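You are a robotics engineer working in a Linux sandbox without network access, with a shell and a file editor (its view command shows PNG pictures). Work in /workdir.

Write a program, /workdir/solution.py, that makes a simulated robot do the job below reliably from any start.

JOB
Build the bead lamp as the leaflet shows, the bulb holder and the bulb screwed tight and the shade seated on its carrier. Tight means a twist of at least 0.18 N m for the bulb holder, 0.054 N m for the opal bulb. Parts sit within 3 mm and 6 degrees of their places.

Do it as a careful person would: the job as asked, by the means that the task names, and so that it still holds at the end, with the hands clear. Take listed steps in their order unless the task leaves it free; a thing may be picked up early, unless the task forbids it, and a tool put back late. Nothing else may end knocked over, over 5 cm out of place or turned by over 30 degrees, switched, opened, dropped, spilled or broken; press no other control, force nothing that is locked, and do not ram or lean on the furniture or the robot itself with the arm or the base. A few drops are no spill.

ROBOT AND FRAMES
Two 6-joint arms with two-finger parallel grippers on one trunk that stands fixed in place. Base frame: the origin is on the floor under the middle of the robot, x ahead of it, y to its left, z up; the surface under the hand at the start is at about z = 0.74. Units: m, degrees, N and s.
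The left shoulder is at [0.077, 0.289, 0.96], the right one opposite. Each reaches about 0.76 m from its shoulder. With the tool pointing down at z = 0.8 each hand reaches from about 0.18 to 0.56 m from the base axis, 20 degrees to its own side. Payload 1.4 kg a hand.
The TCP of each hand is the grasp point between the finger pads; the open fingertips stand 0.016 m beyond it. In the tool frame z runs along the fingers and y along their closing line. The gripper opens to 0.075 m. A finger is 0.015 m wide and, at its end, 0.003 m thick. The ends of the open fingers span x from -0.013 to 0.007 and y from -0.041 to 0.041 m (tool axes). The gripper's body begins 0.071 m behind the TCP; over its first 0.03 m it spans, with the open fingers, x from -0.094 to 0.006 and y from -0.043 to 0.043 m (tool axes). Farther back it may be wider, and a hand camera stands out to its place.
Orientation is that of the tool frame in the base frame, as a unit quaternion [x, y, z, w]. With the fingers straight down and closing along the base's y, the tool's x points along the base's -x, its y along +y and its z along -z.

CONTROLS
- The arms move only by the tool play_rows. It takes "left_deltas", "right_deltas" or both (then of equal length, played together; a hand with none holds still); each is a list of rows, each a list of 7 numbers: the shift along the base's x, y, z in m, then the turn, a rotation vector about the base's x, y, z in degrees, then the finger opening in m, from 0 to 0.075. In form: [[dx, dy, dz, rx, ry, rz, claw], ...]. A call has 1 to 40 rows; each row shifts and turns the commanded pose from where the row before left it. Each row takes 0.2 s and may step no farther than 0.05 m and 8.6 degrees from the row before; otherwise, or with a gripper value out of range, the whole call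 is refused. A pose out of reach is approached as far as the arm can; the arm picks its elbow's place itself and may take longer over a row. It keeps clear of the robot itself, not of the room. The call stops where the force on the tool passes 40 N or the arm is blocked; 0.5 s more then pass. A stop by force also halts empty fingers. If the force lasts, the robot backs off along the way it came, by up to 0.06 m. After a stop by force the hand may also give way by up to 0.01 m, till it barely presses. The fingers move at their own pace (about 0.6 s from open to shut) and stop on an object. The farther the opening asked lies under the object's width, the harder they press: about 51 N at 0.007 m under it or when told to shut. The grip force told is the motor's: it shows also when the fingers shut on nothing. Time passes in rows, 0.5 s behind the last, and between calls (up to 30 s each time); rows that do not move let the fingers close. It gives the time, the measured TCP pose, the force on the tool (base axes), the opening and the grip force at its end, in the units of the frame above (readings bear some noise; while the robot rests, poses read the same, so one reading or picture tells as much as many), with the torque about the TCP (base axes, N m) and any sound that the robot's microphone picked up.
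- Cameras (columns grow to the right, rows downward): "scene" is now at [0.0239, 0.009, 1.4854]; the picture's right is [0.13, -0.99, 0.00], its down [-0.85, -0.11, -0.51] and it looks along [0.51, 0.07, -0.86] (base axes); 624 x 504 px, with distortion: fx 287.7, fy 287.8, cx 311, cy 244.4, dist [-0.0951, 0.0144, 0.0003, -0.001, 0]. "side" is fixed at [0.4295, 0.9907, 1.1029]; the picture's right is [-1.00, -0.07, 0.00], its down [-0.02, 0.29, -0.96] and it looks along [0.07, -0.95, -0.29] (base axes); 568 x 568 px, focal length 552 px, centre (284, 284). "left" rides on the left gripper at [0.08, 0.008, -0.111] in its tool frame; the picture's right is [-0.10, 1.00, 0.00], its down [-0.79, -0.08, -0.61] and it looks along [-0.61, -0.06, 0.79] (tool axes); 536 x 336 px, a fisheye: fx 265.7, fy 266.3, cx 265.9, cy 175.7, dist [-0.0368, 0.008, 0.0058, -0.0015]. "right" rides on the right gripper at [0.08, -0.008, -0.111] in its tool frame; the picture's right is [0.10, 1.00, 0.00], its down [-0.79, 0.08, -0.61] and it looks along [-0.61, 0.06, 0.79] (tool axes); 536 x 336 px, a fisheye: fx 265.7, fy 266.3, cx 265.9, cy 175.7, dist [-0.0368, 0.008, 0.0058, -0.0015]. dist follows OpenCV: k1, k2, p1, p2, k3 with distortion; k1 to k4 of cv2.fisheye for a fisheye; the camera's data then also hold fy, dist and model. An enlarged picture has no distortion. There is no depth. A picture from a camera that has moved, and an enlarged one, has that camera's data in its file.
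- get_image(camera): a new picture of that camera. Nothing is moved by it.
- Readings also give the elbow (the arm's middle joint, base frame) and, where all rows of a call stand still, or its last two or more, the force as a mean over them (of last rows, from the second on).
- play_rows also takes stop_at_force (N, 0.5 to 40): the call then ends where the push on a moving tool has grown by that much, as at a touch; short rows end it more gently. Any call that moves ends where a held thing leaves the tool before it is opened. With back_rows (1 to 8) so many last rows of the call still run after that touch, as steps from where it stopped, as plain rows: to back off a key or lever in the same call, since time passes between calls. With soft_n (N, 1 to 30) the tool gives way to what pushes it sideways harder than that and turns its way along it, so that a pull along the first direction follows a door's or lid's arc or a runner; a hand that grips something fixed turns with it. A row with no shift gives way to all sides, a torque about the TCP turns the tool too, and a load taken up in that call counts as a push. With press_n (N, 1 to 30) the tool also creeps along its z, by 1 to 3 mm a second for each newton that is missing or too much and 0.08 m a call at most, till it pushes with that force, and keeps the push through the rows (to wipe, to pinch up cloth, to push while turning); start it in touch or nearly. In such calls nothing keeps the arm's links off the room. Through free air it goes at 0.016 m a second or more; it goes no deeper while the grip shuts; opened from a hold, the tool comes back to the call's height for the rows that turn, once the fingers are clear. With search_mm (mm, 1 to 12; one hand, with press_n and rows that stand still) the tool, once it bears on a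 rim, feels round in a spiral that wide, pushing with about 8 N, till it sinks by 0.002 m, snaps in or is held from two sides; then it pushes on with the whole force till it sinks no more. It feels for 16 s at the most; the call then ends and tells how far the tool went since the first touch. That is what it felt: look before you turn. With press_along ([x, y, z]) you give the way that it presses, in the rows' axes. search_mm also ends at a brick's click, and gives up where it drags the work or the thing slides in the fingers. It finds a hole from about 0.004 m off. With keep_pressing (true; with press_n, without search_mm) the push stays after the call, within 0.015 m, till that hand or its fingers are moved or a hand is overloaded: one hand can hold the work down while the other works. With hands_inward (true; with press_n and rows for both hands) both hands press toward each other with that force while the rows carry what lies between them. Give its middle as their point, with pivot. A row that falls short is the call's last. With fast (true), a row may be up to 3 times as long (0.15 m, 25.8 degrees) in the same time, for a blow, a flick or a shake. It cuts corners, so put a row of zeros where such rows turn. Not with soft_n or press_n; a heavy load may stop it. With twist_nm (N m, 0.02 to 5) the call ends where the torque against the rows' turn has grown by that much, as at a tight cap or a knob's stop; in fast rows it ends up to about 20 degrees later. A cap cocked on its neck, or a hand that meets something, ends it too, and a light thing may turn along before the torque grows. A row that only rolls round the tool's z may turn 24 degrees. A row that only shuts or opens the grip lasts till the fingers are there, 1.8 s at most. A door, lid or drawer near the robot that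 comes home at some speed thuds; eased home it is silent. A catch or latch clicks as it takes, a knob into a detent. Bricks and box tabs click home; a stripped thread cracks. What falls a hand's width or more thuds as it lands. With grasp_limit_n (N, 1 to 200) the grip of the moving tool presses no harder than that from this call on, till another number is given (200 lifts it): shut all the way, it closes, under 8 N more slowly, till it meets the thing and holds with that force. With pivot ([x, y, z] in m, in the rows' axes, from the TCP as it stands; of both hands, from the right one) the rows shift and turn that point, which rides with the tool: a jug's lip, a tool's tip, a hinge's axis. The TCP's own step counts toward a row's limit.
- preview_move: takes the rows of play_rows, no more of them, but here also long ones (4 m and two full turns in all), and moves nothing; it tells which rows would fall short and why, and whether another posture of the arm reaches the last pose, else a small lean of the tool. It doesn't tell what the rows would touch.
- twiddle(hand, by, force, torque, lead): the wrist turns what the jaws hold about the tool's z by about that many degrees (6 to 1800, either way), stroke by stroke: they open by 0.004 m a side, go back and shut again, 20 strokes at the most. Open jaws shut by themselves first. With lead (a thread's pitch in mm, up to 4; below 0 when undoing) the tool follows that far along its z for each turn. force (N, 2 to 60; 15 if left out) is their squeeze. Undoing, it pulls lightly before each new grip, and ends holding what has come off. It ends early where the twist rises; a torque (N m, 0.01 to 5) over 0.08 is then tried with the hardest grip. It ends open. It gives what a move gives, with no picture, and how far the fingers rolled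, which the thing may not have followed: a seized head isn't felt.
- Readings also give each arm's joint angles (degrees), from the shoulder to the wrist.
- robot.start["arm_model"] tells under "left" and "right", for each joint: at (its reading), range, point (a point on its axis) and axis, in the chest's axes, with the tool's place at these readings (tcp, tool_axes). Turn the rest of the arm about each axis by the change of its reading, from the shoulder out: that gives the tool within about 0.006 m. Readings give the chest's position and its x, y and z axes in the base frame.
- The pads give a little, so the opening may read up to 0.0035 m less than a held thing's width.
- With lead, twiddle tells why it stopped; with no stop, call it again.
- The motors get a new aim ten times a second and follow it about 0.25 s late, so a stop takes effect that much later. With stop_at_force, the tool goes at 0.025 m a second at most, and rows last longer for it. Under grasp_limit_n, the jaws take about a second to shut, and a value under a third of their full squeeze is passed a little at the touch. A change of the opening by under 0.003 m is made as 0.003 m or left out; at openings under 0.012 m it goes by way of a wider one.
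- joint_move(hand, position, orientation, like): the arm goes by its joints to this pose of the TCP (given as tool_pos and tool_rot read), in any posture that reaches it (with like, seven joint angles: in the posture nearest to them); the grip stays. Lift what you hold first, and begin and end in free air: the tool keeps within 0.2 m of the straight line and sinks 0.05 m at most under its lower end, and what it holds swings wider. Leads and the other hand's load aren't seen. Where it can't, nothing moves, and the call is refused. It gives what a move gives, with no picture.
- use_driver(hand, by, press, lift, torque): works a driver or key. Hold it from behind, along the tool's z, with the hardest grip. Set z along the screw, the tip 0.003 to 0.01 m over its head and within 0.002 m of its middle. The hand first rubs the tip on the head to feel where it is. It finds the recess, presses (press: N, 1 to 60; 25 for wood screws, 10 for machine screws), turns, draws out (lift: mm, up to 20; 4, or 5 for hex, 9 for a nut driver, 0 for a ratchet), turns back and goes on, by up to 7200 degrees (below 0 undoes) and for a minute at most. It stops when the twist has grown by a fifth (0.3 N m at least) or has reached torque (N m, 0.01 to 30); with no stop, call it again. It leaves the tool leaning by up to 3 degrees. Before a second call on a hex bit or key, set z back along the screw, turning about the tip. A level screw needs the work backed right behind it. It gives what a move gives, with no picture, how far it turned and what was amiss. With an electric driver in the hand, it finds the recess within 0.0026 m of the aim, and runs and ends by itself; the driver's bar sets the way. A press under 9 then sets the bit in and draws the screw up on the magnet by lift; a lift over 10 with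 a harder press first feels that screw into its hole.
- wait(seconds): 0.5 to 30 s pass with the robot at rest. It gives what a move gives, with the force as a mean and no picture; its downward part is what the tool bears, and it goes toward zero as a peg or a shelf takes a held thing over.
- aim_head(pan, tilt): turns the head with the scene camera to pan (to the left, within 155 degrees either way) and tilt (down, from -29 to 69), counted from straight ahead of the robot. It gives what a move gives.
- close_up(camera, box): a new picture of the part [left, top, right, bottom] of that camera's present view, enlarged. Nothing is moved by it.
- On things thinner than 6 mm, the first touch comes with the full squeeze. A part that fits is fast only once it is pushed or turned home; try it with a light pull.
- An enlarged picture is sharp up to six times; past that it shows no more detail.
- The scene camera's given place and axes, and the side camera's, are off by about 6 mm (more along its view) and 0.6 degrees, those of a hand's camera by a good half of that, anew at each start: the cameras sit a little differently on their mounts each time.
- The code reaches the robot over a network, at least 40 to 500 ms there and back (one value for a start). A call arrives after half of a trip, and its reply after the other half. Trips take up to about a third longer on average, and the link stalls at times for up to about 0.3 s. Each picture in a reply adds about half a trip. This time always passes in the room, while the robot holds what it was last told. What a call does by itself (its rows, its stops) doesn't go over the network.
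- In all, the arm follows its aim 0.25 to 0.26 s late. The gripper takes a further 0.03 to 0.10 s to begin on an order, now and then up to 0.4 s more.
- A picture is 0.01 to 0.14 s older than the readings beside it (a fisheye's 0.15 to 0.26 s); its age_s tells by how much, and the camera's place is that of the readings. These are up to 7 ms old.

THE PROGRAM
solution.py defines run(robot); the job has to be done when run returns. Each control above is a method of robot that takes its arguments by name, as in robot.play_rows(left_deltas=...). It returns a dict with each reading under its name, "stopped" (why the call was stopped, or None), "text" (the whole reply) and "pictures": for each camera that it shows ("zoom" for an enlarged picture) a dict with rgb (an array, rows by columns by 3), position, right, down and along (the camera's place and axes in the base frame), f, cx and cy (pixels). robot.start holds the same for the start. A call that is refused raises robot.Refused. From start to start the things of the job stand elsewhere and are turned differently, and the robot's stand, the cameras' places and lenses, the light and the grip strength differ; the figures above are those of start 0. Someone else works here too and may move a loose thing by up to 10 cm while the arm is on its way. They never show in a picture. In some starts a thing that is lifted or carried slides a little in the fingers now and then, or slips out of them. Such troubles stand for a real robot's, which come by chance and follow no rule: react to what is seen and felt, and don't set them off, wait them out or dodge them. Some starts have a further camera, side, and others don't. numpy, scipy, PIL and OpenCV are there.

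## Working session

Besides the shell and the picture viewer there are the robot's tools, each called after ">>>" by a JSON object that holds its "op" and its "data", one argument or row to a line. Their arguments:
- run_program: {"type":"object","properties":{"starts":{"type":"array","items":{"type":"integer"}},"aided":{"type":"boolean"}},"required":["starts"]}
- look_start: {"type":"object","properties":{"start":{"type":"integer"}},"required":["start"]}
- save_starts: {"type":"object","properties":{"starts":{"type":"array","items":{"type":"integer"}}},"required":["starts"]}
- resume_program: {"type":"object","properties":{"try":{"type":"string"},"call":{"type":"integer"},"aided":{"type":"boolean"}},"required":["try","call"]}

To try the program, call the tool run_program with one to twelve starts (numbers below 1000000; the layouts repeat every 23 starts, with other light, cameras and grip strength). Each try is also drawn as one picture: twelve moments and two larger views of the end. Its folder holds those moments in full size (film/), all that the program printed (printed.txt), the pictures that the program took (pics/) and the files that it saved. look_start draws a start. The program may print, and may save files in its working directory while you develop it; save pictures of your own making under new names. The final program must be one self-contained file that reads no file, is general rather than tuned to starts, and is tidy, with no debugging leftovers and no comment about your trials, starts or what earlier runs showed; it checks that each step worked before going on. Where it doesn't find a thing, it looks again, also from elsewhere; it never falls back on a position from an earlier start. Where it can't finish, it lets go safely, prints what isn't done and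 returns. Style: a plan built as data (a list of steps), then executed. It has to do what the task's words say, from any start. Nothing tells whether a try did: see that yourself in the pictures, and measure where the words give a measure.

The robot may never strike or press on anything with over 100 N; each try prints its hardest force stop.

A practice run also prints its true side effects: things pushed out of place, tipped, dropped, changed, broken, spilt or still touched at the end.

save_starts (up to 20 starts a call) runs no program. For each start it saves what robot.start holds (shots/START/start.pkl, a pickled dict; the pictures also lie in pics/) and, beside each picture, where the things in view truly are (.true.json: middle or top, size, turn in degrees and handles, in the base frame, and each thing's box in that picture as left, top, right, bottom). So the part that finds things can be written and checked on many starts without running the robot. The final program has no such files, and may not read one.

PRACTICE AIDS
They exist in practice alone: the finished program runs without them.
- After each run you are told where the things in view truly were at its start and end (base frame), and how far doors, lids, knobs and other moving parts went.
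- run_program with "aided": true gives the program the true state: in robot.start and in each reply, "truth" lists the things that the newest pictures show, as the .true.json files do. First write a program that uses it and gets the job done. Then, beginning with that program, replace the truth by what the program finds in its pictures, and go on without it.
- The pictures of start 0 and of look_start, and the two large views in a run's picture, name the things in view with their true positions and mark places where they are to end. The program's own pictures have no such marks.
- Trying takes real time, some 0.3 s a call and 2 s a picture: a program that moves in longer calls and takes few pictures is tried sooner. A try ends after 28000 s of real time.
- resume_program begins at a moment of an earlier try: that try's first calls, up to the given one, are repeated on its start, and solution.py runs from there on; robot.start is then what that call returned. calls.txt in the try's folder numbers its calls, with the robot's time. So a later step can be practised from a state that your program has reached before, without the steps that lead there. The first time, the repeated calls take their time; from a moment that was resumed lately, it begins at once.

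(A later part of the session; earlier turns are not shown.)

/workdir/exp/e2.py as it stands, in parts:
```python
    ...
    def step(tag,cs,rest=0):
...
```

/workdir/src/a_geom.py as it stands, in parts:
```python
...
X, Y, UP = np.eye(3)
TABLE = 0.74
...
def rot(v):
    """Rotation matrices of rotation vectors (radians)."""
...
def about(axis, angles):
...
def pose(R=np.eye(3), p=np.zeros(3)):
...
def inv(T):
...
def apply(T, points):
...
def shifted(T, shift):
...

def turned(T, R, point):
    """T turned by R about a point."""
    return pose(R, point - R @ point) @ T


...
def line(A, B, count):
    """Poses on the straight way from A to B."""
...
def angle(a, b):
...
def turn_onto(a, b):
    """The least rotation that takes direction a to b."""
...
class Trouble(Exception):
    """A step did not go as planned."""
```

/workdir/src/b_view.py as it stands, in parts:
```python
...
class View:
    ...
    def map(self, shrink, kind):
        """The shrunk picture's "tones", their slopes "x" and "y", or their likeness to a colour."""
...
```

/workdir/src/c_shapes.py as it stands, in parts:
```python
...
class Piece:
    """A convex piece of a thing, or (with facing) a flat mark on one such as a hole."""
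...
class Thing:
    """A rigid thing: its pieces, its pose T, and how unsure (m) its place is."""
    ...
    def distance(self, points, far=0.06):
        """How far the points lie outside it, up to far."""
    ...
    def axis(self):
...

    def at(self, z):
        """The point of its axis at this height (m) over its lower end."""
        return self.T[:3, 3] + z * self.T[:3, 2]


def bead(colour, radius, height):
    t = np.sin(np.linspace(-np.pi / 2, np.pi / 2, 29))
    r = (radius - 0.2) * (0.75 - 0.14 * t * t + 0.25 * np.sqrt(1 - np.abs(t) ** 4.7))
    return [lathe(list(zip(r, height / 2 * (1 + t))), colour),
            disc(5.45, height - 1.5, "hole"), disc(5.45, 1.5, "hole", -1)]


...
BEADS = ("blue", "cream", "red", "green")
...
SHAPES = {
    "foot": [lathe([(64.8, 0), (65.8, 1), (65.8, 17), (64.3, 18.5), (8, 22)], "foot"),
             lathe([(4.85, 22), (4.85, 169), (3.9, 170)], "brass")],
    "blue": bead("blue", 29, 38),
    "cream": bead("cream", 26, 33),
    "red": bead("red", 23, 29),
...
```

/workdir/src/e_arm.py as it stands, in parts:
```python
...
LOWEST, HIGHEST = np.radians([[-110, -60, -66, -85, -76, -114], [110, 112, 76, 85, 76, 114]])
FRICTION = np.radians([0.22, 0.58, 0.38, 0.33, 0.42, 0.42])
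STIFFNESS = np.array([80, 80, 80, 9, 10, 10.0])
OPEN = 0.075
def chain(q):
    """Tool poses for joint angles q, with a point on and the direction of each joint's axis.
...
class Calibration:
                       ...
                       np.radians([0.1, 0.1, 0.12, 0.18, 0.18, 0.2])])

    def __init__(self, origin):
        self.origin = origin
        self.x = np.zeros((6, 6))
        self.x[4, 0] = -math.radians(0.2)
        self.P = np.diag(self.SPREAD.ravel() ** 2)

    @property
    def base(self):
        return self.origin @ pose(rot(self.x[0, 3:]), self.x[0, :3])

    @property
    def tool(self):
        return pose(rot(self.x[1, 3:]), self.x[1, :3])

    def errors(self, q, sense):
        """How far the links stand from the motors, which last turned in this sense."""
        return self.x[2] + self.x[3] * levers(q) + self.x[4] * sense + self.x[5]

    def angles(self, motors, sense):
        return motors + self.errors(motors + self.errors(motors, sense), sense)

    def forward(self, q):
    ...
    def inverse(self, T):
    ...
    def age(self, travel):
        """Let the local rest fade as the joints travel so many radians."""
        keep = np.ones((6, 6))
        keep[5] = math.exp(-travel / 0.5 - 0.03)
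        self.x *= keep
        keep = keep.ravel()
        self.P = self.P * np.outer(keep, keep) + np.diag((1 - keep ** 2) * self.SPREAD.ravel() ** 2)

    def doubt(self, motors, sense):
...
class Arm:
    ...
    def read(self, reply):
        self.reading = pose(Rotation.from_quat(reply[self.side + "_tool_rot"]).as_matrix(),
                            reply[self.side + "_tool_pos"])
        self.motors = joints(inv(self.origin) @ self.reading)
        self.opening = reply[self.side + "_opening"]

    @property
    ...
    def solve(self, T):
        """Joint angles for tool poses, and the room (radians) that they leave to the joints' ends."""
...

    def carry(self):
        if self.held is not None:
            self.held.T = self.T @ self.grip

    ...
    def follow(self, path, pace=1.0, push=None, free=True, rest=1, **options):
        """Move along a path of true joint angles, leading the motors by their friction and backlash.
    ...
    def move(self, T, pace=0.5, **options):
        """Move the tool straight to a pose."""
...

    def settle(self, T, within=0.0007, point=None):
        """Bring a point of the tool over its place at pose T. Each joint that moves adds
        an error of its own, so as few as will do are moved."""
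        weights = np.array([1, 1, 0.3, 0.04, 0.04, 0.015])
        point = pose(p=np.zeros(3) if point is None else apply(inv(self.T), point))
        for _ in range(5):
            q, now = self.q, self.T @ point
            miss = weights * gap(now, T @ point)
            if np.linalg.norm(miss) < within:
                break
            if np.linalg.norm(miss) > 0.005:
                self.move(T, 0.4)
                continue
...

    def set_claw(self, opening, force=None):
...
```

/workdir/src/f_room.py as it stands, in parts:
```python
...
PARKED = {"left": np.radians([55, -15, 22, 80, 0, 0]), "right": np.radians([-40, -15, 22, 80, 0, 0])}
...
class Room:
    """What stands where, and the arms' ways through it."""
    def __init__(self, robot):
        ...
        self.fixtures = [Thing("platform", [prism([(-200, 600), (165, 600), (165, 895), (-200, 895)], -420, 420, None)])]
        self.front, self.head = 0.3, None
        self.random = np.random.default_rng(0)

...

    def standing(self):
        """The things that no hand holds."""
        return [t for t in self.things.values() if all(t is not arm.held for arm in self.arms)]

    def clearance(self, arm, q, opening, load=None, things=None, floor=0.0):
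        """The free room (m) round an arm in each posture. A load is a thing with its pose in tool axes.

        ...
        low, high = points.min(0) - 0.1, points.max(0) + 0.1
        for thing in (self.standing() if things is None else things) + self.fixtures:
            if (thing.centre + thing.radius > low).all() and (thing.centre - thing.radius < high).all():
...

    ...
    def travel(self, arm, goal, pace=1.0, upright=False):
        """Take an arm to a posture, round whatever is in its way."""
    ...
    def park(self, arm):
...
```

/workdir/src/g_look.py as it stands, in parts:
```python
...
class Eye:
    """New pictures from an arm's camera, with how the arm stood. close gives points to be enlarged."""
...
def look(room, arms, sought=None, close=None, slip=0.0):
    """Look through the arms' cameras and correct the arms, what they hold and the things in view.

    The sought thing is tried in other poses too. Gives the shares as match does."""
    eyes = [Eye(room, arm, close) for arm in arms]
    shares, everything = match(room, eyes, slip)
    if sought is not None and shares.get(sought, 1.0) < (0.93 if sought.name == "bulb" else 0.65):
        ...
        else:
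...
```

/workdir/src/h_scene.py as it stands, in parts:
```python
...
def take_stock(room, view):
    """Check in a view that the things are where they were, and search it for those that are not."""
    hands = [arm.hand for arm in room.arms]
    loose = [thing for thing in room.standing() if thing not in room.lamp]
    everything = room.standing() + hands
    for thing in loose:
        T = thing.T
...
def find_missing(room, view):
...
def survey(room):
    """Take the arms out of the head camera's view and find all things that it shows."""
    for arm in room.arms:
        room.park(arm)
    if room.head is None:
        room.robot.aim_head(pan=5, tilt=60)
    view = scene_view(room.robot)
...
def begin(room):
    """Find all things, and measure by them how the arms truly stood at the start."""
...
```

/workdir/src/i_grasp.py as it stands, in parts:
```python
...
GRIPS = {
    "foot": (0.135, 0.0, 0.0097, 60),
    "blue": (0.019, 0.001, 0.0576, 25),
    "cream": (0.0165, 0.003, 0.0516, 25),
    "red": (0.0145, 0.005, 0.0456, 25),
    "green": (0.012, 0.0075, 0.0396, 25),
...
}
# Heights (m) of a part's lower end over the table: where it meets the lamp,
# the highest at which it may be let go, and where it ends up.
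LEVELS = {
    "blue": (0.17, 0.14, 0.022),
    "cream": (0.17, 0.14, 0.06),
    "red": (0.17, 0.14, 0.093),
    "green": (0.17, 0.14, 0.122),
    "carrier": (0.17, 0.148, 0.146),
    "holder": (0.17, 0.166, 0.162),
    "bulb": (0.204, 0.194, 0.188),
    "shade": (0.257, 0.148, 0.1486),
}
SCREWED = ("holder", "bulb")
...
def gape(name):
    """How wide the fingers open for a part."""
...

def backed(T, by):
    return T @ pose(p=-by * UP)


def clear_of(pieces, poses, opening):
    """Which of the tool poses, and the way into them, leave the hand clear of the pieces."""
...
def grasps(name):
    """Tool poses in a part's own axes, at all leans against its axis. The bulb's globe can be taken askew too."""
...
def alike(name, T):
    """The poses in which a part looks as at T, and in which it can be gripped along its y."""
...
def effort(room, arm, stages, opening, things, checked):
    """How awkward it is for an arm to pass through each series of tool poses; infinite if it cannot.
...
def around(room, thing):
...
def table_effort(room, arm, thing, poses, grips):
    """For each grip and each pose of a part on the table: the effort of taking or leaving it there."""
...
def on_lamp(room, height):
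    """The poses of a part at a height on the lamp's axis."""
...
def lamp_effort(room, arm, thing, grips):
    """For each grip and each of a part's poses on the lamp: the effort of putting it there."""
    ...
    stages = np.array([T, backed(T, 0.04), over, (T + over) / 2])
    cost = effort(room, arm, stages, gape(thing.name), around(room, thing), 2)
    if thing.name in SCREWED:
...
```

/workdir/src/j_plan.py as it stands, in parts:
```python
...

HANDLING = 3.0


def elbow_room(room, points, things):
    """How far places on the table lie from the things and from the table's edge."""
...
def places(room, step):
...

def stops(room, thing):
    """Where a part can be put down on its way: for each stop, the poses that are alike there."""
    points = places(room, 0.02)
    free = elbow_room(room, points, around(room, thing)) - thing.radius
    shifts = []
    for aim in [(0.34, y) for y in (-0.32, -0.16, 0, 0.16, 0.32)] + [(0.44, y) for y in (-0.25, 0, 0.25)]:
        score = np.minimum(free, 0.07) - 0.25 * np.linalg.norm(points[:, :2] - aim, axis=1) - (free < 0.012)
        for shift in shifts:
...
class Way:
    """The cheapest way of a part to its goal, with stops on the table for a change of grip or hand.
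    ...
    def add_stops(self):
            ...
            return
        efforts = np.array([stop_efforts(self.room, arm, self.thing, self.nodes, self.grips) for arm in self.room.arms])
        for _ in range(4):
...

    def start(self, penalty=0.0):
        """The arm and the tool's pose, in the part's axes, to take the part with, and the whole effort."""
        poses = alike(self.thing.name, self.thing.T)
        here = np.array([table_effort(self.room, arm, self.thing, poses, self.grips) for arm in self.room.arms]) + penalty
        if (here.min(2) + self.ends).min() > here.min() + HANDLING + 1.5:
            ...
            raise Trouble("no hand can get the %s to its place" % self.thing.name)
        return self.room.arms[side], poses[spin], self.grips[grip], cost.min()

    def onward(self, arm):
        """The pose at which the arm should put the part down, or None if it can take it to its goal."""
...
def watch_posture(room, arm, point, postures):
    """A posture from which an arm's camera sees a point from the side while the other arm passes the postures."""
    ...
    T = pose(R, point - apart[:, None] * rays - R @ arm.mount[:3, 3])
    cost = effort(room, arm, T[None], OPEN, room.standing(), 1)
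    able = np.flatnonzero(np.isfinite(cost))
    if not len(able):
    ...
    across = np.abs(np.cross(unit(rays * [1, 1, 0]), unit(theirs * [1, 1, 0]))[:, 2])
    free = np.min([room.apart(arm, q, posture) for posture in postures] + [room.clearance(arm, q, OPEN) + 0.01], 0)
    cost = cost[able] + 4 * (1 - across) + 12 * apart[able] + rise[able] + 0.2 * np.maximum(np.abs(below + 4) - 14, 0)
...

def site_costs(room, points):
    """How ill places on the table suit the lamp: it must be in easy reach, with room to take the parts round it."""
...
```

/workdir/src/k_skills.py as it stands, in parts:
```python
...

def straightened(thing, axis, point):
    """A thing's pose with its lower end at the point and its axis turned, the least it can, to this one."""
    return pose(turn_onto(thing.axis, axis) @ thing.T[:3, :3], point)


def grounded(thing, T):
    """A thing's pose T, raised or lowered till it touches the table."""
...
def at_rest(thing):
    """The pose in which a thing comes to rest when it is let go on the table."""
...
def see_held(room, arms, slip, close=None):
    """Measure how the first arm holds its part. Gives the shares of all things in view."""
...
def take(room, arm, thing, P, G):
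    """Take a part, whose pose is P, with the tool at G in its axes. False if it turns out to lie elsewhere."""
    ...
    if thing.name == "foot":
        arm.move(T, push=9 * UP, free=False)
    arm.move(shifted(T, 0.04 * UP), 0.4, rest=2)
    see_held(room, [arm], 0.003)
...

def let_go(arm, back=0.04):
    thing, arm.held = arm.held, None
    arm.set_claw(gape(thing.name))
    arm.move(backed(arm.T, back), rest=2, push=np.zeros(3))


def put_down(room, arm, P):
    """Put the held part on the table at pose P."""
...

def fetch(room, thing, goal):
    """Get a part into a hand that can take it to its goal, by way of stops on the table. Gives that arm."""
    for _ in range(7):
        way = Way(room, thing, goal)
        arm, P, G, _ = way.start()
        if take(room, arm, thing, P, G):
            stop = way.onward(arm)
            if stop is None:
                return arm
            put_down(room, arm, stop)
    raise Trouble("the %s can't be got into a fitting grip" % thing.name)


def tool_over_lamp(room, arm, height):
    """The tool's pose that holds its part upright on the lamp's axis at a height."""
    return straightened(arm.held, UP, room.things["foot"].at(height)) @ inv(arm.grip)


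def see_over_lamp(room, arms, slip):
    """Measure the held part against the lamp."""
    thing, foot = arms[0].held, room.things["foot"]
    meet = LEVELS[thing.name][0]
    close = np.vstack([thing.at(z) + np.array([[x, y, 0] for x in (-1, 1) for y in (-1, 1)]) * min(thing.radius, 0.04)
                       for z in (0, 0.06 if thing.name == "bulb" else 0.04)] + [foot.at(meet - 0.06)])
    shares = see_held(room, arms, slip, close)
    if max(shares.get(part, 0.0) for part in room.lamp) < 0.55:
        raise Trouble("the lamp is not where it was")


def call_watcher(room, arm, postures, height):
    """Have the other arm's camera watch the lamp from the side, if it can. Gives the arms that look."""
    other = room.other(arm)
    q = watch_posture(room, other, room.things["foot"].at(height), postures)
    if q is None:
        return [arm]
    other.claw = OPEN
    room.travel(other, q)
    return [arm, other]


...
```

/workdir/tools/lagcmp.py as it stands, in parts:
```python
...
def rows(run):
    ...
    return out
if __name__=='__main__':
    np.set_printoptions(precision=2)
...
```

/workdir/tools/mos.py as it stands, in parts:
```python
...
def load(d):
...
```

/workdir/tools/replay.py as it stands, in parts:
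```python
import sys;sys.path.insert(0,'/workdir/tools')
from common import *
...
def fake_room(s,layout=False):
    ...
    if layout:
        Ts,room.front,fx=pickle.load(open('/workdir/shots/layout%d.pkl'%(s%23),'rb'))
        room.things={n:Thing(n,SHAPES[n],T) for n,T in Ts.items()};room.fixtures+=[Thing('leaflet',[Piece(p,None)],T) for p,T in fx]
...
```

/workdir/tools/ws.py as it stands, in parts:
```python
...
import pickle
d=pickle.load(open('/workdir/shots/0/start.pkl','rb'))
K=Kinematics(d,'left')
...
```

View /workdir/view/a.png

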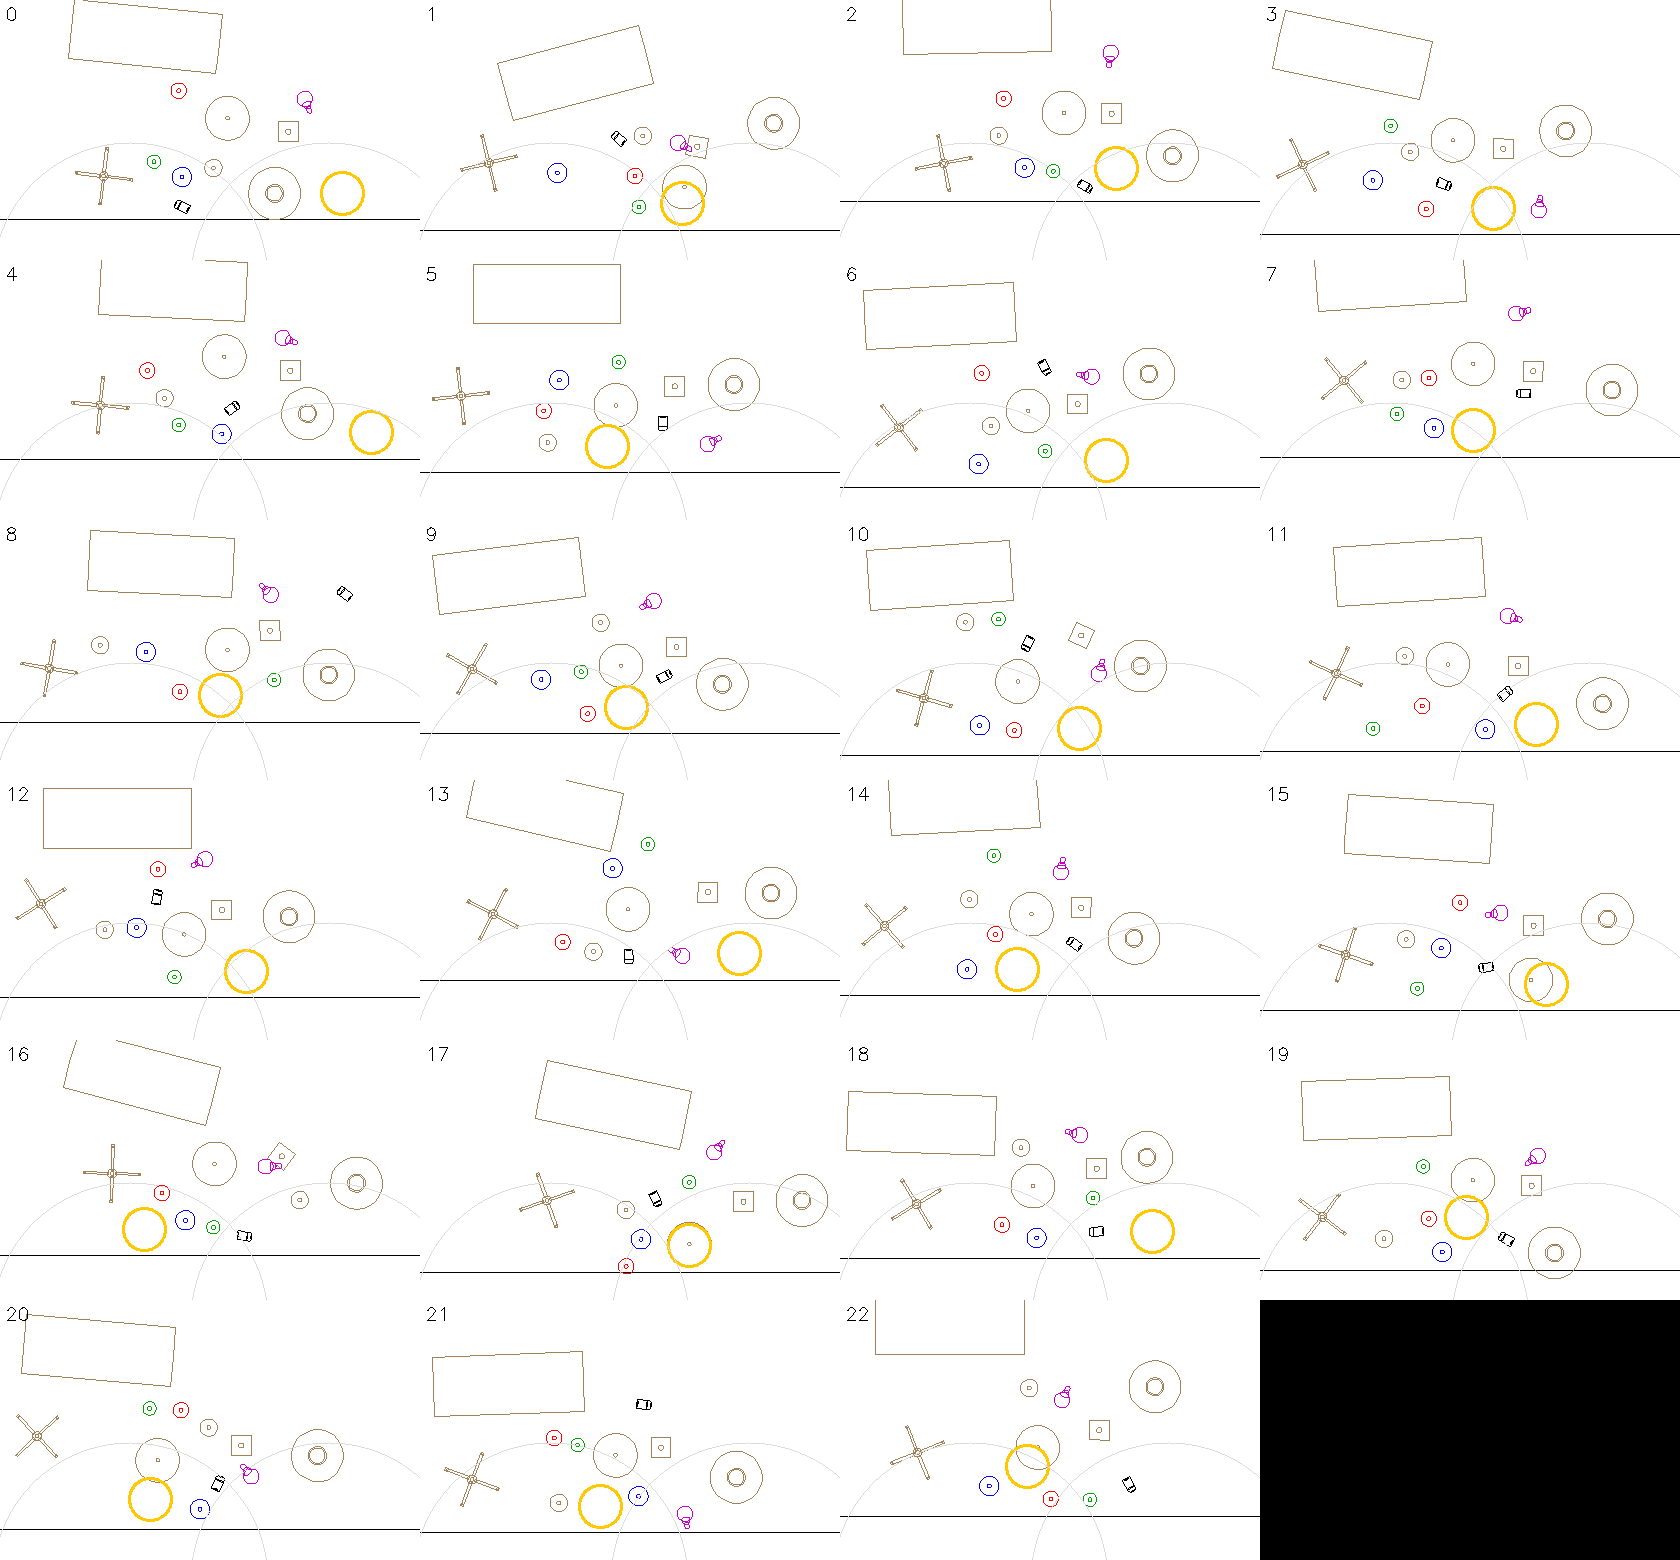

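```bash
cd /workdir; python3 - <<'E'
def sub(f,a,b):
    s=open(f).read();assert s.count(a)==1,(f,a,s.count(a));open(f,'w').write(s.replace(a,b))
# --- arm
sub('src/e_arm.py','''        self.origin = origin
        self.x = np.zeros((6, 6))''','''        self.origin, self.strain = origin, 1.0
        self.x = np.zeros((6, 6))''')
sub('src/e_arm.py','''np.diag((1 - keep ** 2) * self.SPREAD.ravel() ** 2)
''','''np.diag((1 - keep ** 2) * (self.strain * self.SPREAD.ravel()) ** 2)

    def burden(self, heavy):
        """Put the bending under a heavy load down to the local rest, or forget it again."""
        self.strain = 5.0 if heavy else 1.0
        self.age(np.inf)
''')
sub('src/e_arm.py','''        self.opening = reply[self.side + "_opening"]
''','''        self.opening, self.twist = reply[self.side + "_opening"], reply[self.side + "_moment"][2]
''')
sub('src/e_arm.py','''    def carry(self):''','''    @property
    def links(self):
        points = apply(self.model.base, chain(self.q)[1][:5])
        cube = 0.05 * np.array(list(itertools.product((-1, 1), repeat=3)))
        return Thing("links", [Piece(np.vstack([a + cube, b + cube]), None) for a, b in zip(points, points[1:])])

    def carry(self):''')
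# --- room
sub('src/f_room.py','''        for thing in (self.standing() if things is None else things) + self.fixtures:''','''        if things is None:
            things = [thing for thing in self.things.values() if thing is not arm.held]
        for thing in things + self.fixtures:''')
sub('src/f_room.py','''    def standing(self):''','''    def bearer(self, thing):
        return next((arm for arm in self.arms if arm.held is thing), None)

    def square_up(self):
        """Set the lamp's parts upright on its axis, and those that only slide onto their seats."""
        for thing in self.lamp[1:]:
            if thing.name != "shade":
                level = thing.level if thing.name in SCREWED else LEVELS[thing.name][2]
                thing.T = straightened(thing, UP, self.lamp[0].at(level))

    def standing(self):''')
sub('src/f_room.py','''if all(t is not arm.held for arm in self.arms)]''','''if self.bearer(t) is None]''')
sub('src/c_shapes.py','''    def at(self, z):''','''    @property
    def level(self):
        return self.T[2, 3] - TABLE

    def at(self, z):''')
sub('src/c_shapes.py','''def bead(colour''','''def straightened(thing, axis, point):
    """A thing's pose with its lower end at the point and its axis turned, the least it can, to this one."""
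    return pose(turn_onto(thing.axis, axis) @ thing.T[:3, :3], point)


def bead(colour''')
s=open('src/i_grasp.py').read();i=s.index('# Heights (m) of a part');j=s.index('LEANS =')
block=s[i:j].replace('(0.204, 0.194, 0.188)','(0.204, 0.195, 0.187)').replace('(0.257, 0.148, 0.1486)','(0.257, 0.1486, 0.1486)')
s=s[:i]+s[j:]
i=s.index('    cost = effort(room, arm, stages, gape(thing.name), around(room, thing), 2)')
s=s[:i]+'    return effort(room, arm, stages, gape(thing.name), around(room, thing), 2)\n'
open('src/i_grasp.py','w').write(s)
open('src/c_shapes.py','a').write(block)
sub('src/g_look.py','''    eyes = [Eye(room, arm, close) for arm in arms]
    shares, everything''','''    room.square_up()
    eyes = [Eye(room, arm, close) for arm in arms]
    shares, everything''')
# --- scene
sub('src/h_scene.py','''    hands = [arm.hand for arm in room.arms]
    loose = [thing for thing in room.standing() if thing not in room.lamp]
    everything = room.standing() + hands
''','''    loose = [thing for thing in room.standing() if thing not in room.lamp]
    everything = list(room.things.values()) + [part for arm in room.arms for part in (arm.hand, arm.links)]
''')
sub('src/h_scene.py','''    for arm in room.arms:
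        room.park(arm)
    if room.head''','''    for arm in room.arms:
        if arm.held is None:
            room.park(arm)
    if room.head''')
sub('src/h_scene.py','"""Take the arms out of the head camera','"""Take the empty hands out of the head camera')
# --- plan
s=open('src/j_plan.py').read();s=s[:s.index('def site_costs')]
s+='''def crowding(thing, points):
    """How much a thing would be in the way of a lamp at these places."""
    free = thing.distance(points + 0.01 * UP, 0.3)
    wish = 0.15 if thing.name in SCREWED else 0.12 if thing.name in ("shade", "leaflet") else 0.1
    return 30 * (wish - free).clip(0) + 1000 * (0.084 - free).clip(0)


def site_costs(room, points):
    """How ill places on the table suit the lamp, for the arms' reach and for what must be cleared away."""
    near, far = np.sort([np.linalg.norm(points[:, :2] - arm.origin[:2, 3], axis=1) for arm in room.arms], 0)
    cost = 40 * (near - 0.37).clip(0) + 300 * (near - 0.425).clip(0) + 100 * (0.25 - near).clip(0)
    cost += 25 * (far - 0.48).clip(0) + 500 * (room.front + 0.072 - points[:, 0]).clip(0)
    for thing in around(room, room.things["foot"]) + room.fixtures[1:]:
        cost += np.minimum(crowding(thing, points), CLEARING if thing.name in GRIPS else np.inf)
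    return cost
'''
s=s.replace('HANDLING = 3.0\n','HANDLING, CLEARING = 3.0, 1.5\n')
s=s.replace('''def stops(room, thing):
    """Where a part can be put down on its way: for each stop, the poses that are alike there."""
    points = places(room, 0.02)
    free = elbow_room(room, points, around(room, thing)) - thing.radius
''','''def stops(room, thing):
    """Where a part can be put down on its way: for each stop, the poses that are alike there."""
    points = places(room, 0.02)
    free = elbow_room(room, points, around(room, thing)) - thing.radius
    if room.site is not None and thing.name != "foot":
        free = np.minimum(free, np.linalg.norm(points - room.site, axis=1) - thing.radius - 0.11)
''')
s=s.replace('''    cost = effort(room, arm, T[None], OPEN, room.standing(), 1)
''','''    loads = [] if other.held is None else other.model.forward(postures) @ other.grip
    things = room.standing() + [Thing("load", other.held.pieces, P) for P in loads]
    cost = effort(room, arm, T[None], OPEN, things, 1)
''').replace("[room.clearance(arm, q, OPEN) + 0.01]","[room.clearance(arm, q, OPEN, None, things) + 0.01]")
open('src/j_plan.py','w').write(s)
sub('src/f_room.py','self.front, self.head = 0.3, None','self.front, self.head, self.site = 0.3, None, None')
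# --- skills
f='src/k_skills.py'
sub(f,'''def straightened(thing, axis, point):
    """A thing's pose with its lower end at the point and its axis turned, the least it can, to this one."""
    return pose(turn_onto(thing.axis, axis) @ thing.T[:3, :3], point)


''','')
sub(f,'''        arm.move(T, push=9 * UP, free=False)
''','''        arm.model.burden(True)
        arm.move(arm.T, push=9 * UP, free=False)
''')
sub(f,'''    arm.set_claw(gape(thing.name))
    arm.move(backed(arm.T, back)''','''    arm.set_claw(gape(thing.name))
    if thing.name == "foot":
        arm.model.burden(False)
    arm.move(backed(arm.T, back)''')
s=open(f).read();i=s.index('def fetch(');j=s.index('def tool_over_lamp')
s=s[:i]+'''def fetch(room, thing, goal):
    """Get a part into a hand that can take it to its goal, by way of stops on the table. Gives that arm."""
    for _ in range(7):
        way, arm = Way(room, thing, goal), room.bearer(thing)
        if arm is None:
            arm, P, G = way.start()
            if not take(room, arm, thing, P, G):
                continue
        stop = way.onward(arm)
        if stop is None:
            return arm
        put_down(room, arm, stop)
    raise Trouble("the %s can't be got into a fitting grip" % thing.name)


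def bring(room, thing, poses):
    """Move a part to the easiest of these poses on the table."""
    arm = fetch(room, thing, lambda arm, grips: table_effort(room, arm, thing, poses, grips))
    put_down(room, arm, poses[table_effort(room, arm, thing, poses, inv(arm.grip)[None]).argmin()])


def stand(room, foot):
    """Stand the foot where both arms can work on the lamp, first clearing away the parts that lie there."""
    here = foot.T[None, :3, 3] * [1, 1, 0] + TABLE * UP
    points = np.vstack([here, places(room, 0.01)])
    costs = site_costs(room, points)
    costs[0] += np.inf if room.bearer(foot) else -CLEARING
    room.site = points[costs.argmin()]
    for thing in around(room, foot):
        if thing.name in GRIPS and crowding(thing, room.site[None])[0] > CLEARING and not room.bearer(foot):
            bring(room, thing, np.vstack(stops(room, thing)))
    if costs.argmin() > 0:
        bring(room, foot, alike("foot", pose(p=room.site)))
    if site_costs(room, foot.T[None, :3, 3])[0] > costs.min() + 12:
        raise Trouble("the foot does not stand where it should")
    room.lamp, room.site = [foot], None


'''+s[j:]
i=s.index('def tool_over_lamp')
open(f,'w').write(s[:i].rstrip()+'\n')
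sub('src/j_plan.py','return self.room.arms[side], poses[spin], self.grips[grip], cost.min()','return self.room.arms[side], poses[spin], self.grips[grip]')
sub('src/j_plan.py','''def start(self, penalty=0.0):
        """The arm and the tool's pose, in the part's axes, to take the part with, and the whole effort."""''','''def start(self):
        """The arm to take the part with, the part's pose, and the tool's pose in the part's axes."""''')
sub('src/j_plan.py',' for arm in self.room.arms]) + penalty',' for arm in self.room.arms])')
E
git rm -q --cached x 2>/dev/null; rm src/l_screw.py
cat > src/l_mount.py <<'E'
from k_skills import *

# Sideways offsets (m) with which a part is offered to the lamp, one after the other.
OFFERS = np.array([(0, 0, 0), (0, 0, 0), (1, 0, 0), (-1, 0, 0), (0, 1, 0), (0, -1, 0)]) * 0.0013


def tool_over_lamp(room, arm, level):
    """The tool's pose that holds its part upright on the lamp's axis at a level."""
    return straightened(arm.held, UP, room.lamp[0].at(level)) @ inv(arm.grip)


def off_axis(room, thing):
    return (thing.at(0) - room.lamp[0].at(0)) * [1, 1, 0]


def column(room, low, high, radius):
    """The corners of a box round the lamp's axis."""
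    return room.lamp[0].at(0) + np.array(list(itertools.product((-radius, radius), (-radius, radius), (low, high))))


def see_over_lamp(room, arms, slip):
    """Measure the held part against the lamp."""
    thing = arms[0].held
    close = column(room, LEVELS[thing.name][0] - 0.05, thing.level + 0.05, min(thing.radius, 0.035))
    shares = see_held(room, arms, slip, None if thing.name == "shade" else close)
    if max(shares.get(part, 0.0) for part in room.lamp) < 0.55:
        raise Trouble("the lamp is not where it was")


def call_watcher(room, arm, postures, level):
    """Have the other arm's camera watch the lamp from the side, if it can. Gives the arms that look."""
    other = room.other(arm)
    q = watch_posture(room, other, room.lamp[0].at(level), postures)
    if q is None:
        return [arm]
    other.claw = OPEN
    room.travel(other, q)
    return [arm, other]


def hover(room, thing):
    """Fetch a part and hold it over the lamp. Gives the arms that look, the holding one first."""
    meet, leave, _ = LEVELS[thing.name]
    arm = fetch(room, thing, lambda arm, grips: lamp_effort(room, arm, thing, grips))
    T = on_lamp(room, meet + 0.025)[lamp_effort(room, arm, thing, inv(arm.grip)[None]).argmin()] @ inv(arm.grip)
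    room.travel(arm, arm.solve(T)[0])
    postures = arm.solve(np.array([shifted(T, -dz * UP) for dz in (0.02, 0.0, meet + 0.025 - leave)]))[0]
    arms = call_watcher(room, arm, postures, leave if thing.name == "shade" else meet)
    room.lamp[0].doubt = 0.005
    see_over_lamp(room, arms, 0.003)
    arm.move(tool_over_lamp(room, arm, meet + 0.011), 0.3, rest=2)
    see_over_lamp(room, arms, 0.001)
    return arms


def align(room, arms, level, offset, within):
    """Hold the part at a level, on the lamp's axis but for the offset."""
    arm, thing = arms[0], arms[0].held
    for _ in range(4):
        T = shifted(tool_over_lamp(room, arm, level), offset)
        arm.move(T, 0.15, rest=2)
        arm.settle(T, 0.7 * within, thing.at(0))
        see_over_lamp(room, arms, 0.0005)
        if np.linalg.norm(off_axis(room, thing) - offset) < within and angle(thing.axis, UP) < 2:
            return


def enter(room, arms):
    """Get the held part's lower end onto the rod or into the socket."""
    arm, thing = arms[0], arms[0].held
    meet, leave, _ = LEVELS[thing.name]
    depth = max(meet - 0.014, leave - 0.004)
    for offset in OFFERS:
        align(room, arms, meet + 0.004, offset, 0.0007)
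        for level in (depth, depth - 0.004):
            arm.move(shifted(tool_over_lamp(room, arm, level), offset), 0.08, free=False, rest=2)
            see_over_lamp(room, arms, 0.001)
            if thing.level < max(meet - 0.006, leave + 0.002) and np.linalg.norm(off_axis(room, thing)) < 0.004:
                return
        arm.move(shifted(arm.T, 0.014 * UP), 0.3, rest=2)
        see_over_lamp(room, arms, 0.002)
    raise Trouble("the %s won't go onto the lamp" % thing.name)


def lower(room, arm):
    """Guide the held part down the rod as far as the hand has room."""
    thing = arm.held
    levels = np.arange(thing.level - 0.002, LEVELS[thing.name][2], -0.002)
    if len(levels):
        q, spare = arm.solve(np.array([tool_over_lamp(room, arm, level) for level in levels]))
        fine = (spare > 0.01) & (room.clearance(arm, q, gape(thing.name)) > 0.003) | (levels >= LEVELS[thing.name][1])
        if fine[0]:
            arm.follow(q[:fine.cumprod().sum()], 0.2, free=False)


def seen_on_lamp(room, arms, thing):
    """Whether a part shows on the lamp. It counts as one of the lamp's parts if it does."""
    meet, leave, seat = LEVELS[thing.name]
    level = leave if thing.name in SCREWED else seat
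    thing.T, thing.doubt = straightened(thing, UP, room.lamp[0].at(level)), 0.004
    room.things[thing.name], room.lamp[0].doubt = thing, 0.003
    room.lamp.append(thing)
    close = None if thing.name == "shade" else column(room, level - 0.02, level + 0.06, 0.035)
    if look(room, arms, thing, close).get(thing, 0.0) > 0.5 and seat - 0.004 < thing.level < level + 0.005:
        return True
    room.lamp.remove(thing)
    return False


def thread(room, thing):
    """Put a part on the rod, or the bulb into the holder."""
    if thing in room.lamp:
        return
    arms = hover(room, thing)
    enter(room, arms)
    if thing.name in BEADS:
        room.park(room.other(arms[0]))
        arms = arms[:1]
    if thing.name not in SCREWED:
        lower(room, arms[0])
    let_go(arms[0])
    if not seen_on_lamp(room, arms, thing):
        del room.things[thing.name]
        raise Trouble("the %s doesn't show on the lamp" % thing.name)
    room.park(room.other(arms[0]))


def cover(room, shade):
    """Lower the shade over the bulb and seat it between the carrier's tabs."""
    meet, _, seat = LEVELS["shade"]
    if shade in room.lamp:
        room.lamp.remove(shade)
    arms = hover(room, shade)
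    arm = arms[0]
    for level in (meet - 0.03, seat + 0.035):
        arm.move(tool_over_lamp(room, arm, level), 0.3, rest=2)
        see_over_lamp(room, arms, 0.001)
    align(room, arms, seat + 0.018, np.zeros(3), 0.0015)
    for level in (seat - 0.003, seat - 0.007):
        arm.move(tool_over_lamp(room, arm, level), 0.1, free=False, rest=2)
        see_over_lamp(room, arms, 0.002)
        if shade.level < seat + 0.002:
            break
    let_go(arm)
    if not seen_on_lamp(room, arms, shade):
        raise Trouble("the shade doesn't show on the carrier")
    if np.linalg.norm(shade.at(0) - room.lamp[0].at(seat)) > 0.003 or angle(shade.axis, UP) > 2.5:
        room.lamp.remove(shade)
        raise Trouble("the shade sits askew")
E
cat > src/m_screw.py <<'E'
from l_mount import *

STEP = 6
# For each screwed part: the force (N) of the grip, the twist (N m) that it is given,
# the pitch (m) of its thread, and the steps between two readings of the twist near its seat.
THREADS = {"holder": (200, 0.28, 0.001, 4), "bulb": (18, 0.13, 0.0028, 2)}


def circling(room, T):
    """Tool poses got by turning T clockwise round the lamp's axis."""
    point, R = room.lamp[0].at(0), about(UP, -np.radians(np.arange(0, 360, STEP)))
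    return pose(R, point - R @ point) @ T


def best_stroke(room, thing):
    """The arm that can turn a part on the lamp farthest in one go: its first grip and the number of steps."""
    best, most = None, 8
    for arm, G in itertools.product(room.arms, grasps(thing.name)):
        lean = angle(G[:3, 2], -UP)
        if lean < 25 and abs(G[2, 1]) < 0.01:
            poses = circling(room, pose(p=room.lamp[0].at(thing.level)) @ G)
            q, spare = arm.solve(poses)
            fine = spare > 0.05
            if fine.sum() - lean / 3 > most:
                fine &= room.clearance(arm, q, gape(thing.name), things=around(room, thing)) > 0.004
                labels = ndimage.label(np.r_[fine, fine])[0]
                run = np.flatnonzero(labels == np.bincount(labels, labels > 0).argmax()) % len(fine)
                if fine.any() and len(run) - lean / 3 > most:
                    best, most = (arm, shifted(poses[run[0]], -room.lamp[0].at(thing.level)), len(run)), len(run) - lean / 3
    if best is None:
        raise Trouble("no hand has room to turn the %s" % thing.name)
    return best


def see_screwed(room, arm, thing):
    """Measure where the lamp stands and how far a part is screwed in."""
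    thing.doubt = room.lamp[0].doubt = room.things["carrier"].doubt = 0.002
    close = column(room, thing.level - 0.02, thing.level + 0.06, 0.03)
    if look(room, [arm], room.things["carrier"], close).get(thing, 0.0) < 0.45:
        raise Trouble("the %s doesn't show on the lamp" % thing.name)


def stroke(arm, thing, path, twists):
    """Turn the gripped part along a path, noting the twists. True if it has got tight."""
    _, tight, pitch, fewest = THREADS[thing.name]
    free_steps = (thing.level - LEVELS[thing.name][2] - 0.0008) / pitch * 360 / STEP
    done, high = 1, 0
    while done < len(path):
        count = 1 if high else int(np.clip(free_steps - done, fewest, 12))
        if arm.follow(path[done:done + count], 1.2, push=-2 * UP, free=False, rest=2):
            raise Trouble("the hand was stopped while it turned the %s" % thing.name)
        done += count
        twists.append(arm.twist)
        high = high + 1 if arm.twist > np.median(twists) + tight else 0
        if high == 2:
            return True
    return False


def screw(room, thing):
    """Put a part on the lamp and screw it tight, stroke by stroke."""
    thread(room, thing)
    force, seat = THREADS[thing.name][0], LEVELS[thing.name][2]
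    arm, first, steps = best_stroke(room, thing)

    def path(rise=0.0):
        return arm.solve(circling(room, shifted(first, room.lamp[0].at(thing.level + rise)))[:steps])[0]

    room.park(room.other(arm))
    arm.claw = gape(thing.name)
    rise = min(0.04, 0.02 + (arm.solve(arm.model.forward(path(0.04)))[1].min() > 0) * 0.02)
    room.travel(arm, path(rise)[-1])
    for part in (path(rise)[-1:], path(rise)[:steps // 2:-1], path(rise)[steps // 2::-1]):
        arm.follow(part, 1.5, rest=2)
        see_screwed(room, arm, thing)
    twists = [0.07] * 3
    for _ in range(8 + 400 // steps):
        T = arm.model.forward(path()[0])
        arm.move(T, 0.3)
        arm.settle(T, 0.001)
        arm.set_claw(0.0, force)
        gripped = abs(arm.opening - GRIPS[thing.name][2] + 0.001) < 0.005
        tight = gripped and stroke(arm, thing, path(), twists)
        arm.set_claw(gape(thing.name))
        back = path(0.002)
        arm.follow(back[np.abs(back - arm.q).max(1).argmin()::-1], 2.0, push=np.zeros(3), rest=2)
        see_screwed(room, arm, thing)
        if tight and thing.level < seat + 0.0015:
            arm.move(backed(arm.T, 0.03))
            return
    raise Trouble("the %s does not get tight" % thing.name)
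E
cat > src/n_run.py <<'E'
from m_screw import *

PLAN = [
    ("stand the foot", stand, "foot"),
    ("thread the blue bead", thread, "blue"),
    ("thread the cream bead", thread, "cream"),
    ("thread the red bead", thread, "red"),
    ("thread the green bead", thread, "green"),
    ("put on the shade carrier", thread, "carrier"),
    ("screw on the bulb holder", screw, "holder"),
    ("screw in the bulb", screw, "bulb"),
    ("seat the shade", cover, "shade"),
]
TRIES = 6


def search_lamp(room, name):
    """Look from the side whether a part that is not on the table has got onto the lamp."""
    point = room.lamp[0].at(LEVELS[name][2] + 0.02)
    thing = Thing(name, SHAPES[name], pose(p=room.lamp[0].at(LEVELS[name][1])))
    for arm in sorted(room.arms, key=lambda arm: np.linalg.norm(arm.origin[:3, 3] - point)):
        room.things[name] = thing
        q = watch_posture(room, arm, point, room.other(arm).q[None])
        if q is not None:
            room.travel(arm, q)
            if seen_on_lamp(room, [arm], thing):
                return
            room.park(arm)
        del room.things[name]


def search_table(room, name):
    """Search the table for a part through the hands' cameras, from several sides."""
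    for arm, side in zip(room.arms, (1, -1)):
        for turn, out in ((50, 20), (20, 30), (-10, 15), (35, -5)):
            room.travel(arm, np.radians([side * turn, out, 10 - 0.5 * out, 50, 0, 0]))
            look(room, [arm])
            find_missing(room, Eye(room, arm).views[0])
            if name in room.things:
                return
        room.park(arm)


def locate(room, name):
    """The part of this name, searched for if its place is not known."""
    if name not in room.things:
        survey(room)
    if name not in room.things and room.lamp:
        search_lamp(room, name)
    if name not in room.things:
        search_table(room, name)
    if name not in room.things:
        raise Trouble("the %s is nowhere to be seen" % name)
    return room.things[name]


def free_hand(room, arm):
    """Put down what a hand holds, and open it."""
    thing = arm.held
    if thing is not None:
        if room.lamp and np.linalg.norm(off_axis(room, thing)) < 0.02:
            arm.move(shifted(arm.T, max(0.0, LEVELS[thing.name][0] + 0.03 - thing.level) * UP), 0.3)
        poses = np.vstack([at_rest(thing)[None]] + [pose for pose in stops(room, thing)])
        put_down(room, arm, poses[table_effort(room, arm, thing, poses, inv(arm.grip)[None]).argmin()])
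    elif arm.claw < OPEN:
        arm.model.burden(False)
        arm.set_claw(min(OPEN, arm.opening + 0.025) if arm.claw == 0 else arm.claw)
        q, spare = arm.solve(line(arm.T, backed(arm.T, 0.03), 4))
        arm.follow(q[:max(1, (spare > -0.04).cumprod().sum())], 0.4, push=np.zeros(3))
        arm.set_claw(OPEN)


def recover(room):
    """Free the hands and take a fresh look at everything."""
    for arm in room.arms:
        free_hand(room, arm)
    survey(room)


def perform(room, action, name):
    """Do one step of the plan, starting it afresh where it goes wrong."""
    for attempt in range(TRIES):
        try:
            if attempt:
                recover(room)
            return action(room, locate(room, name))
        except Trouble as trouble:
            print("Trouble:", trouble)
    raise Trouble("it went wrong %d times" % TRIES)


def withdraw(room):
    """Leave both hands empty and clear of the table."""
    for action, arm in itertools.product((free_hand, Room.park), room.arms):
        for _ in range(2):
            try:
                action(room, arm)
                break
            except Trouble as trouble:
                print("Trouble:", trouble)


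def run(robot):
    room, steps = Room(robot), list(PLAN)
    try:
        begin(room)
        while steps:
            perform(room, *steps[0][1:])
            print("Done:", steps.pop(0)[0])
    except Trouble as trouble:
        print("Given up: %s. Not done: %s." % (trouble, ", ".join(step[0] for step in steps)))
    withdraw(room)
E
cat tools/build.py
```

```text
import sys,re
parts=sys.argv[1:]
out=[]
for p in parts:
    t=open(p).read()
    t=re.sub(r'^from [a-z]_\w+ import \*\n','',t,flags=re.M)
    out.append(t.strip('\n'))
open('/workdir/solution.py','w').write('\n\n\n'.join(out)+'\n')
```

```bash
cd /workdir; cat > tools/sub.py <<'E'
def sub(f,a,b):
    f='/workdir/'+f;s=open(f).read();assert s.count(a)==1,(f,a,s.count(a));open(f,'w').write(s.replace(a,b))
def between(f,a,b,new):
    f='/workdir/'+f;s=open(f).read();assert s.count(a)==1,(f,a,s.count(a));i=s.index(a);j=s.index(b,i+1) if b else len(s);open(f,'w').write(s[:i]+new+s[j:])
E
python3 - <<'E'
import sys;sys.path.insert(0,'tools')
from sub import *
sub('src/e_arm.py','''    @property
    def hand(self):''','''    def nearest(self, T):
        """Joint angles within the joints' ranges that come near to tool poses."""
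        return np.clip(self.model.inverse(T), LOWEST + self.model.x[2] + 0.02, HIGHEST + self.model.x[2] - 0.02)

    @property
    def hand(self):''')
between('src/m_screw.py','    def path(rise=0.0):','    twists =','''    def path(rise=0.0):
        return arm.nearest(circling(room, shifted(first, room.lamp[0].at(thing.level + rise)))[:steps])

    room.park(room.other(arm))
    arm.claw = gape(thing.name)
    room.travel(arm, path(0.03)[-1])
    for part in (slice(-1, None), slice(None, steps // 2, -1), slice(steps // 2, None, -1)):
        arm.follow(path(0.03)[part], 1.5, rest=2)
        see_screwed(room, arm, thing)
''')
sub('src/m_screw.py','''        arm.move(T, 0.3)
        arm.settle(T, 0.001)''','''        arm.settle(T, 0.001)''')
sub('src/m_screw.py','''            arm.move(backed(arm.T, 0.03))
''','''            arm.follow(path(0.03)[:1], 0.5)
''')
sub('src/n_run.py','''        q, spare = arm.solve(line(arm.T, backed(arm.T, 0.03), 4))
        arm.follow(q[:max(1, (spare > -0.04).cumprod().sum())], 0.4, push=np.zeros(3))
''','''        arm.back_off(0.03)
''')
sub('src/e_arm.py','''    def settle(self''','''    def back_off(self, by):
        self.follow(self.nearest(line(self.T, backed(self.T, by), 6)[1:]), 0.5, np.zeros(3), rest=2)

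    def settle(self''')
sub('src/i_grasp.py','''def backed(T, by):
    return T @ pose(p=-by * UP)


''','')
sub('src/a_geom.py','''def turned(''','''def backed(T, by):
    return T @ pose(p=-by * UP)


def turned(''')
sub('src/k_skills.py','''    arm.move(backed(arm.T, back), rest=2, push=np.zeros(3))''','''    arm.back_off(0.04)''')
sub('src/k_skills.py','def let_go(arm, back=0.04):','def let_go(arm):')
sub('src/n_run.py','[pose for pose in stops(room, thing)]','stops(room, thing)')
E
cat > tools/fake.py <<'E'
"""Kinematic dry run of the whole plan on stored layouts."""
import sys,os,time,pickle,traceback;sys.path.insert(0,'/workdir/tools')
os.environ['OMP_NUM_THREADS']='1';os.environ['OPENBLAS_NUM_THREADS']='1'
import glob,re
import numpy as np
src='\n'.join(re.sub(r'^from [a-z]_\w+ import \*\n','',open(f).read(),flags=re.M) for f in sorted(glob.glob('/workdir/src/[a-z]_*.py')))
open('/tmp/fake_src.py','w').write(src);exec(compile(src,'/tmp/fake_src.py','exec'))
FRICTION*=1e-3;STIFFNESS*=1e6
out=[]
class Fake:
    Refused=KeyError
    def __init__(s):
        s.start=pickle.load(open('/workdir/shots/0/start.pkl','rb'));s.t=0;s.calls=0;s.width=0.03;s.open={'left':.075,'right':.075};s.turned=0;s.worst=1
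    def play_rows(s,grasp_limit_n=None,**k):
        (key,rows),=k.items();side=key[:-7];arm=[a for a in s.room.arms if a.side==side][0];T=arm.reading.copy()
        for r in rows: T=pose(rot(np.radians(r[3:6]))@T[:3,:3],T[:3,3]+r[:3])
        s.t+=0.2*len(rows)+0.8;s.calls+=1
        s.open[side]=rows[-1][6] or s.width
        m=0.07
        if s.screwing is not None and rows[-1][6]==0 and arm.held is None:
            th=s.screwing;th.T=shifted(th.T,UP*THREADS[th.name][2]*sum(r[5] for r in rows)/360)
            if th.level<LEVELS[th.name][2]: th.T[2,3]=TABLE+LEVELS[th.name][2];m=0.5
        return {'stopped':None,side+'_tool_rot':Rotation.from_matrix(T[:3,:3]).as_quat(),side+'_tool_pos':T[:3,3],side+'_opening':s.open[side],side+'_moment':[0,0,m]}
    screwing=None
def look(room,arms,*a,**k):
    room.square_up();room.robot.t+=0.7*len(arms);room.robot.pics+=len(arms)
    for a in arms: a.carry()
    return {t:1.0 for t in room.things.values()}
def survey(room):
    for a in room.arms:
        if a.held is None: room.park(a)
_take,_stroke,_cw,_lower,_bs=take,stroke,call_watcher,lower,best_stroke
def take(room,arm,thing,P,G):
    room.robot.width=GRIPS[thing.name][2];room.robot.screwing=None
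    out.append('%s%s%d'%(thing.name[:3],arm.side[0].upper(),angle((P@G)[:3,2],-UP)));return _take(room,arm,thing,P,G)
def best_stroke(room,thing):
    r=_bs(room,thing);room.robot.screwing=thing;room.robot.width=GRIPS[thing.name][2];out.append('[%s%d/%d]'%(r[0].side[0].upper(),r[2]*STEP,angle(r[1][:3,2],-UP)));return r
def call_watcher(room,arm,*a):
    r=_cw(room,arm,*a);out[-1]+='>%d'%angle(arm.T[:3,2],-UP)+('' if len(r)>1 else '!');return r
def lower(room,arm):
    _lower(room,arm);out[-1]+='_%d'%(1000*(arm.held.level-LEVELS[arm.held.name][2]))
def make(s):
    f=Fake();f.pics=0;room=f.room=Room(f)
    for a in room.arms: a.model.x*=0;a.motors=a.command=PARKED[a.side];a.reading=a.origin@chain(a.motors)[0]
    Ts,room.front,fx=pickle.load(open('/workdir/shots/layout%d.pkl'%s,'rb'))
    room.things={n:Thing(n,SHAPES[n],T) for n,T in Ts.items()};room.fixtures+=[Thing('leaflet',[Piece(p,None)],T) for p,T in fx]
    return room
if __name__=='__main__':
  for s in map(int,sys.argv[1:]):
    t0=time.time();out.clear();room=make(s);f=room.robot
    for words,action,name in PLAN:
        try:
            action(room,room.things[name])
            if name=='foot': out.append(str(room.lamp[0].T[:2,3].round(2)))
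        except Trouble as e:
            out.append('TROUBLE(%s: %s)'%(name,e))
            if os.environ.get('TB'): traceback.print_exc()
            break
    else: withdraw(room)
    print(s,' '.join(out),'| %ds %dc %dp cpu%d'%(f.t,f.calls,f.pics,time.time()-t0),flush=True)
E
timeout 250 python3 tools/fake.py 6 0
```

```text
6 fooL21 [ 0.3  -0.11] bluR36>36_95 creL18>18_26 redL21>21_0 greR12>12_1 carL17>17_0 holL29 holL8>81 [R240/0] bulR22>49 [R240/0] shaR38>39 | 840s 259c 132p cpu14
0 shaR14 fooL33 [ 0.32 -0.1 ] bluR21>21_61 creR14>15_25 redL30>29_0 greL18>17_0 carL17>17_0 holL15>74 [R240/2] bulR18>89 [R234/0] shaR38>39 | 833s 256c 132p cpu10
```

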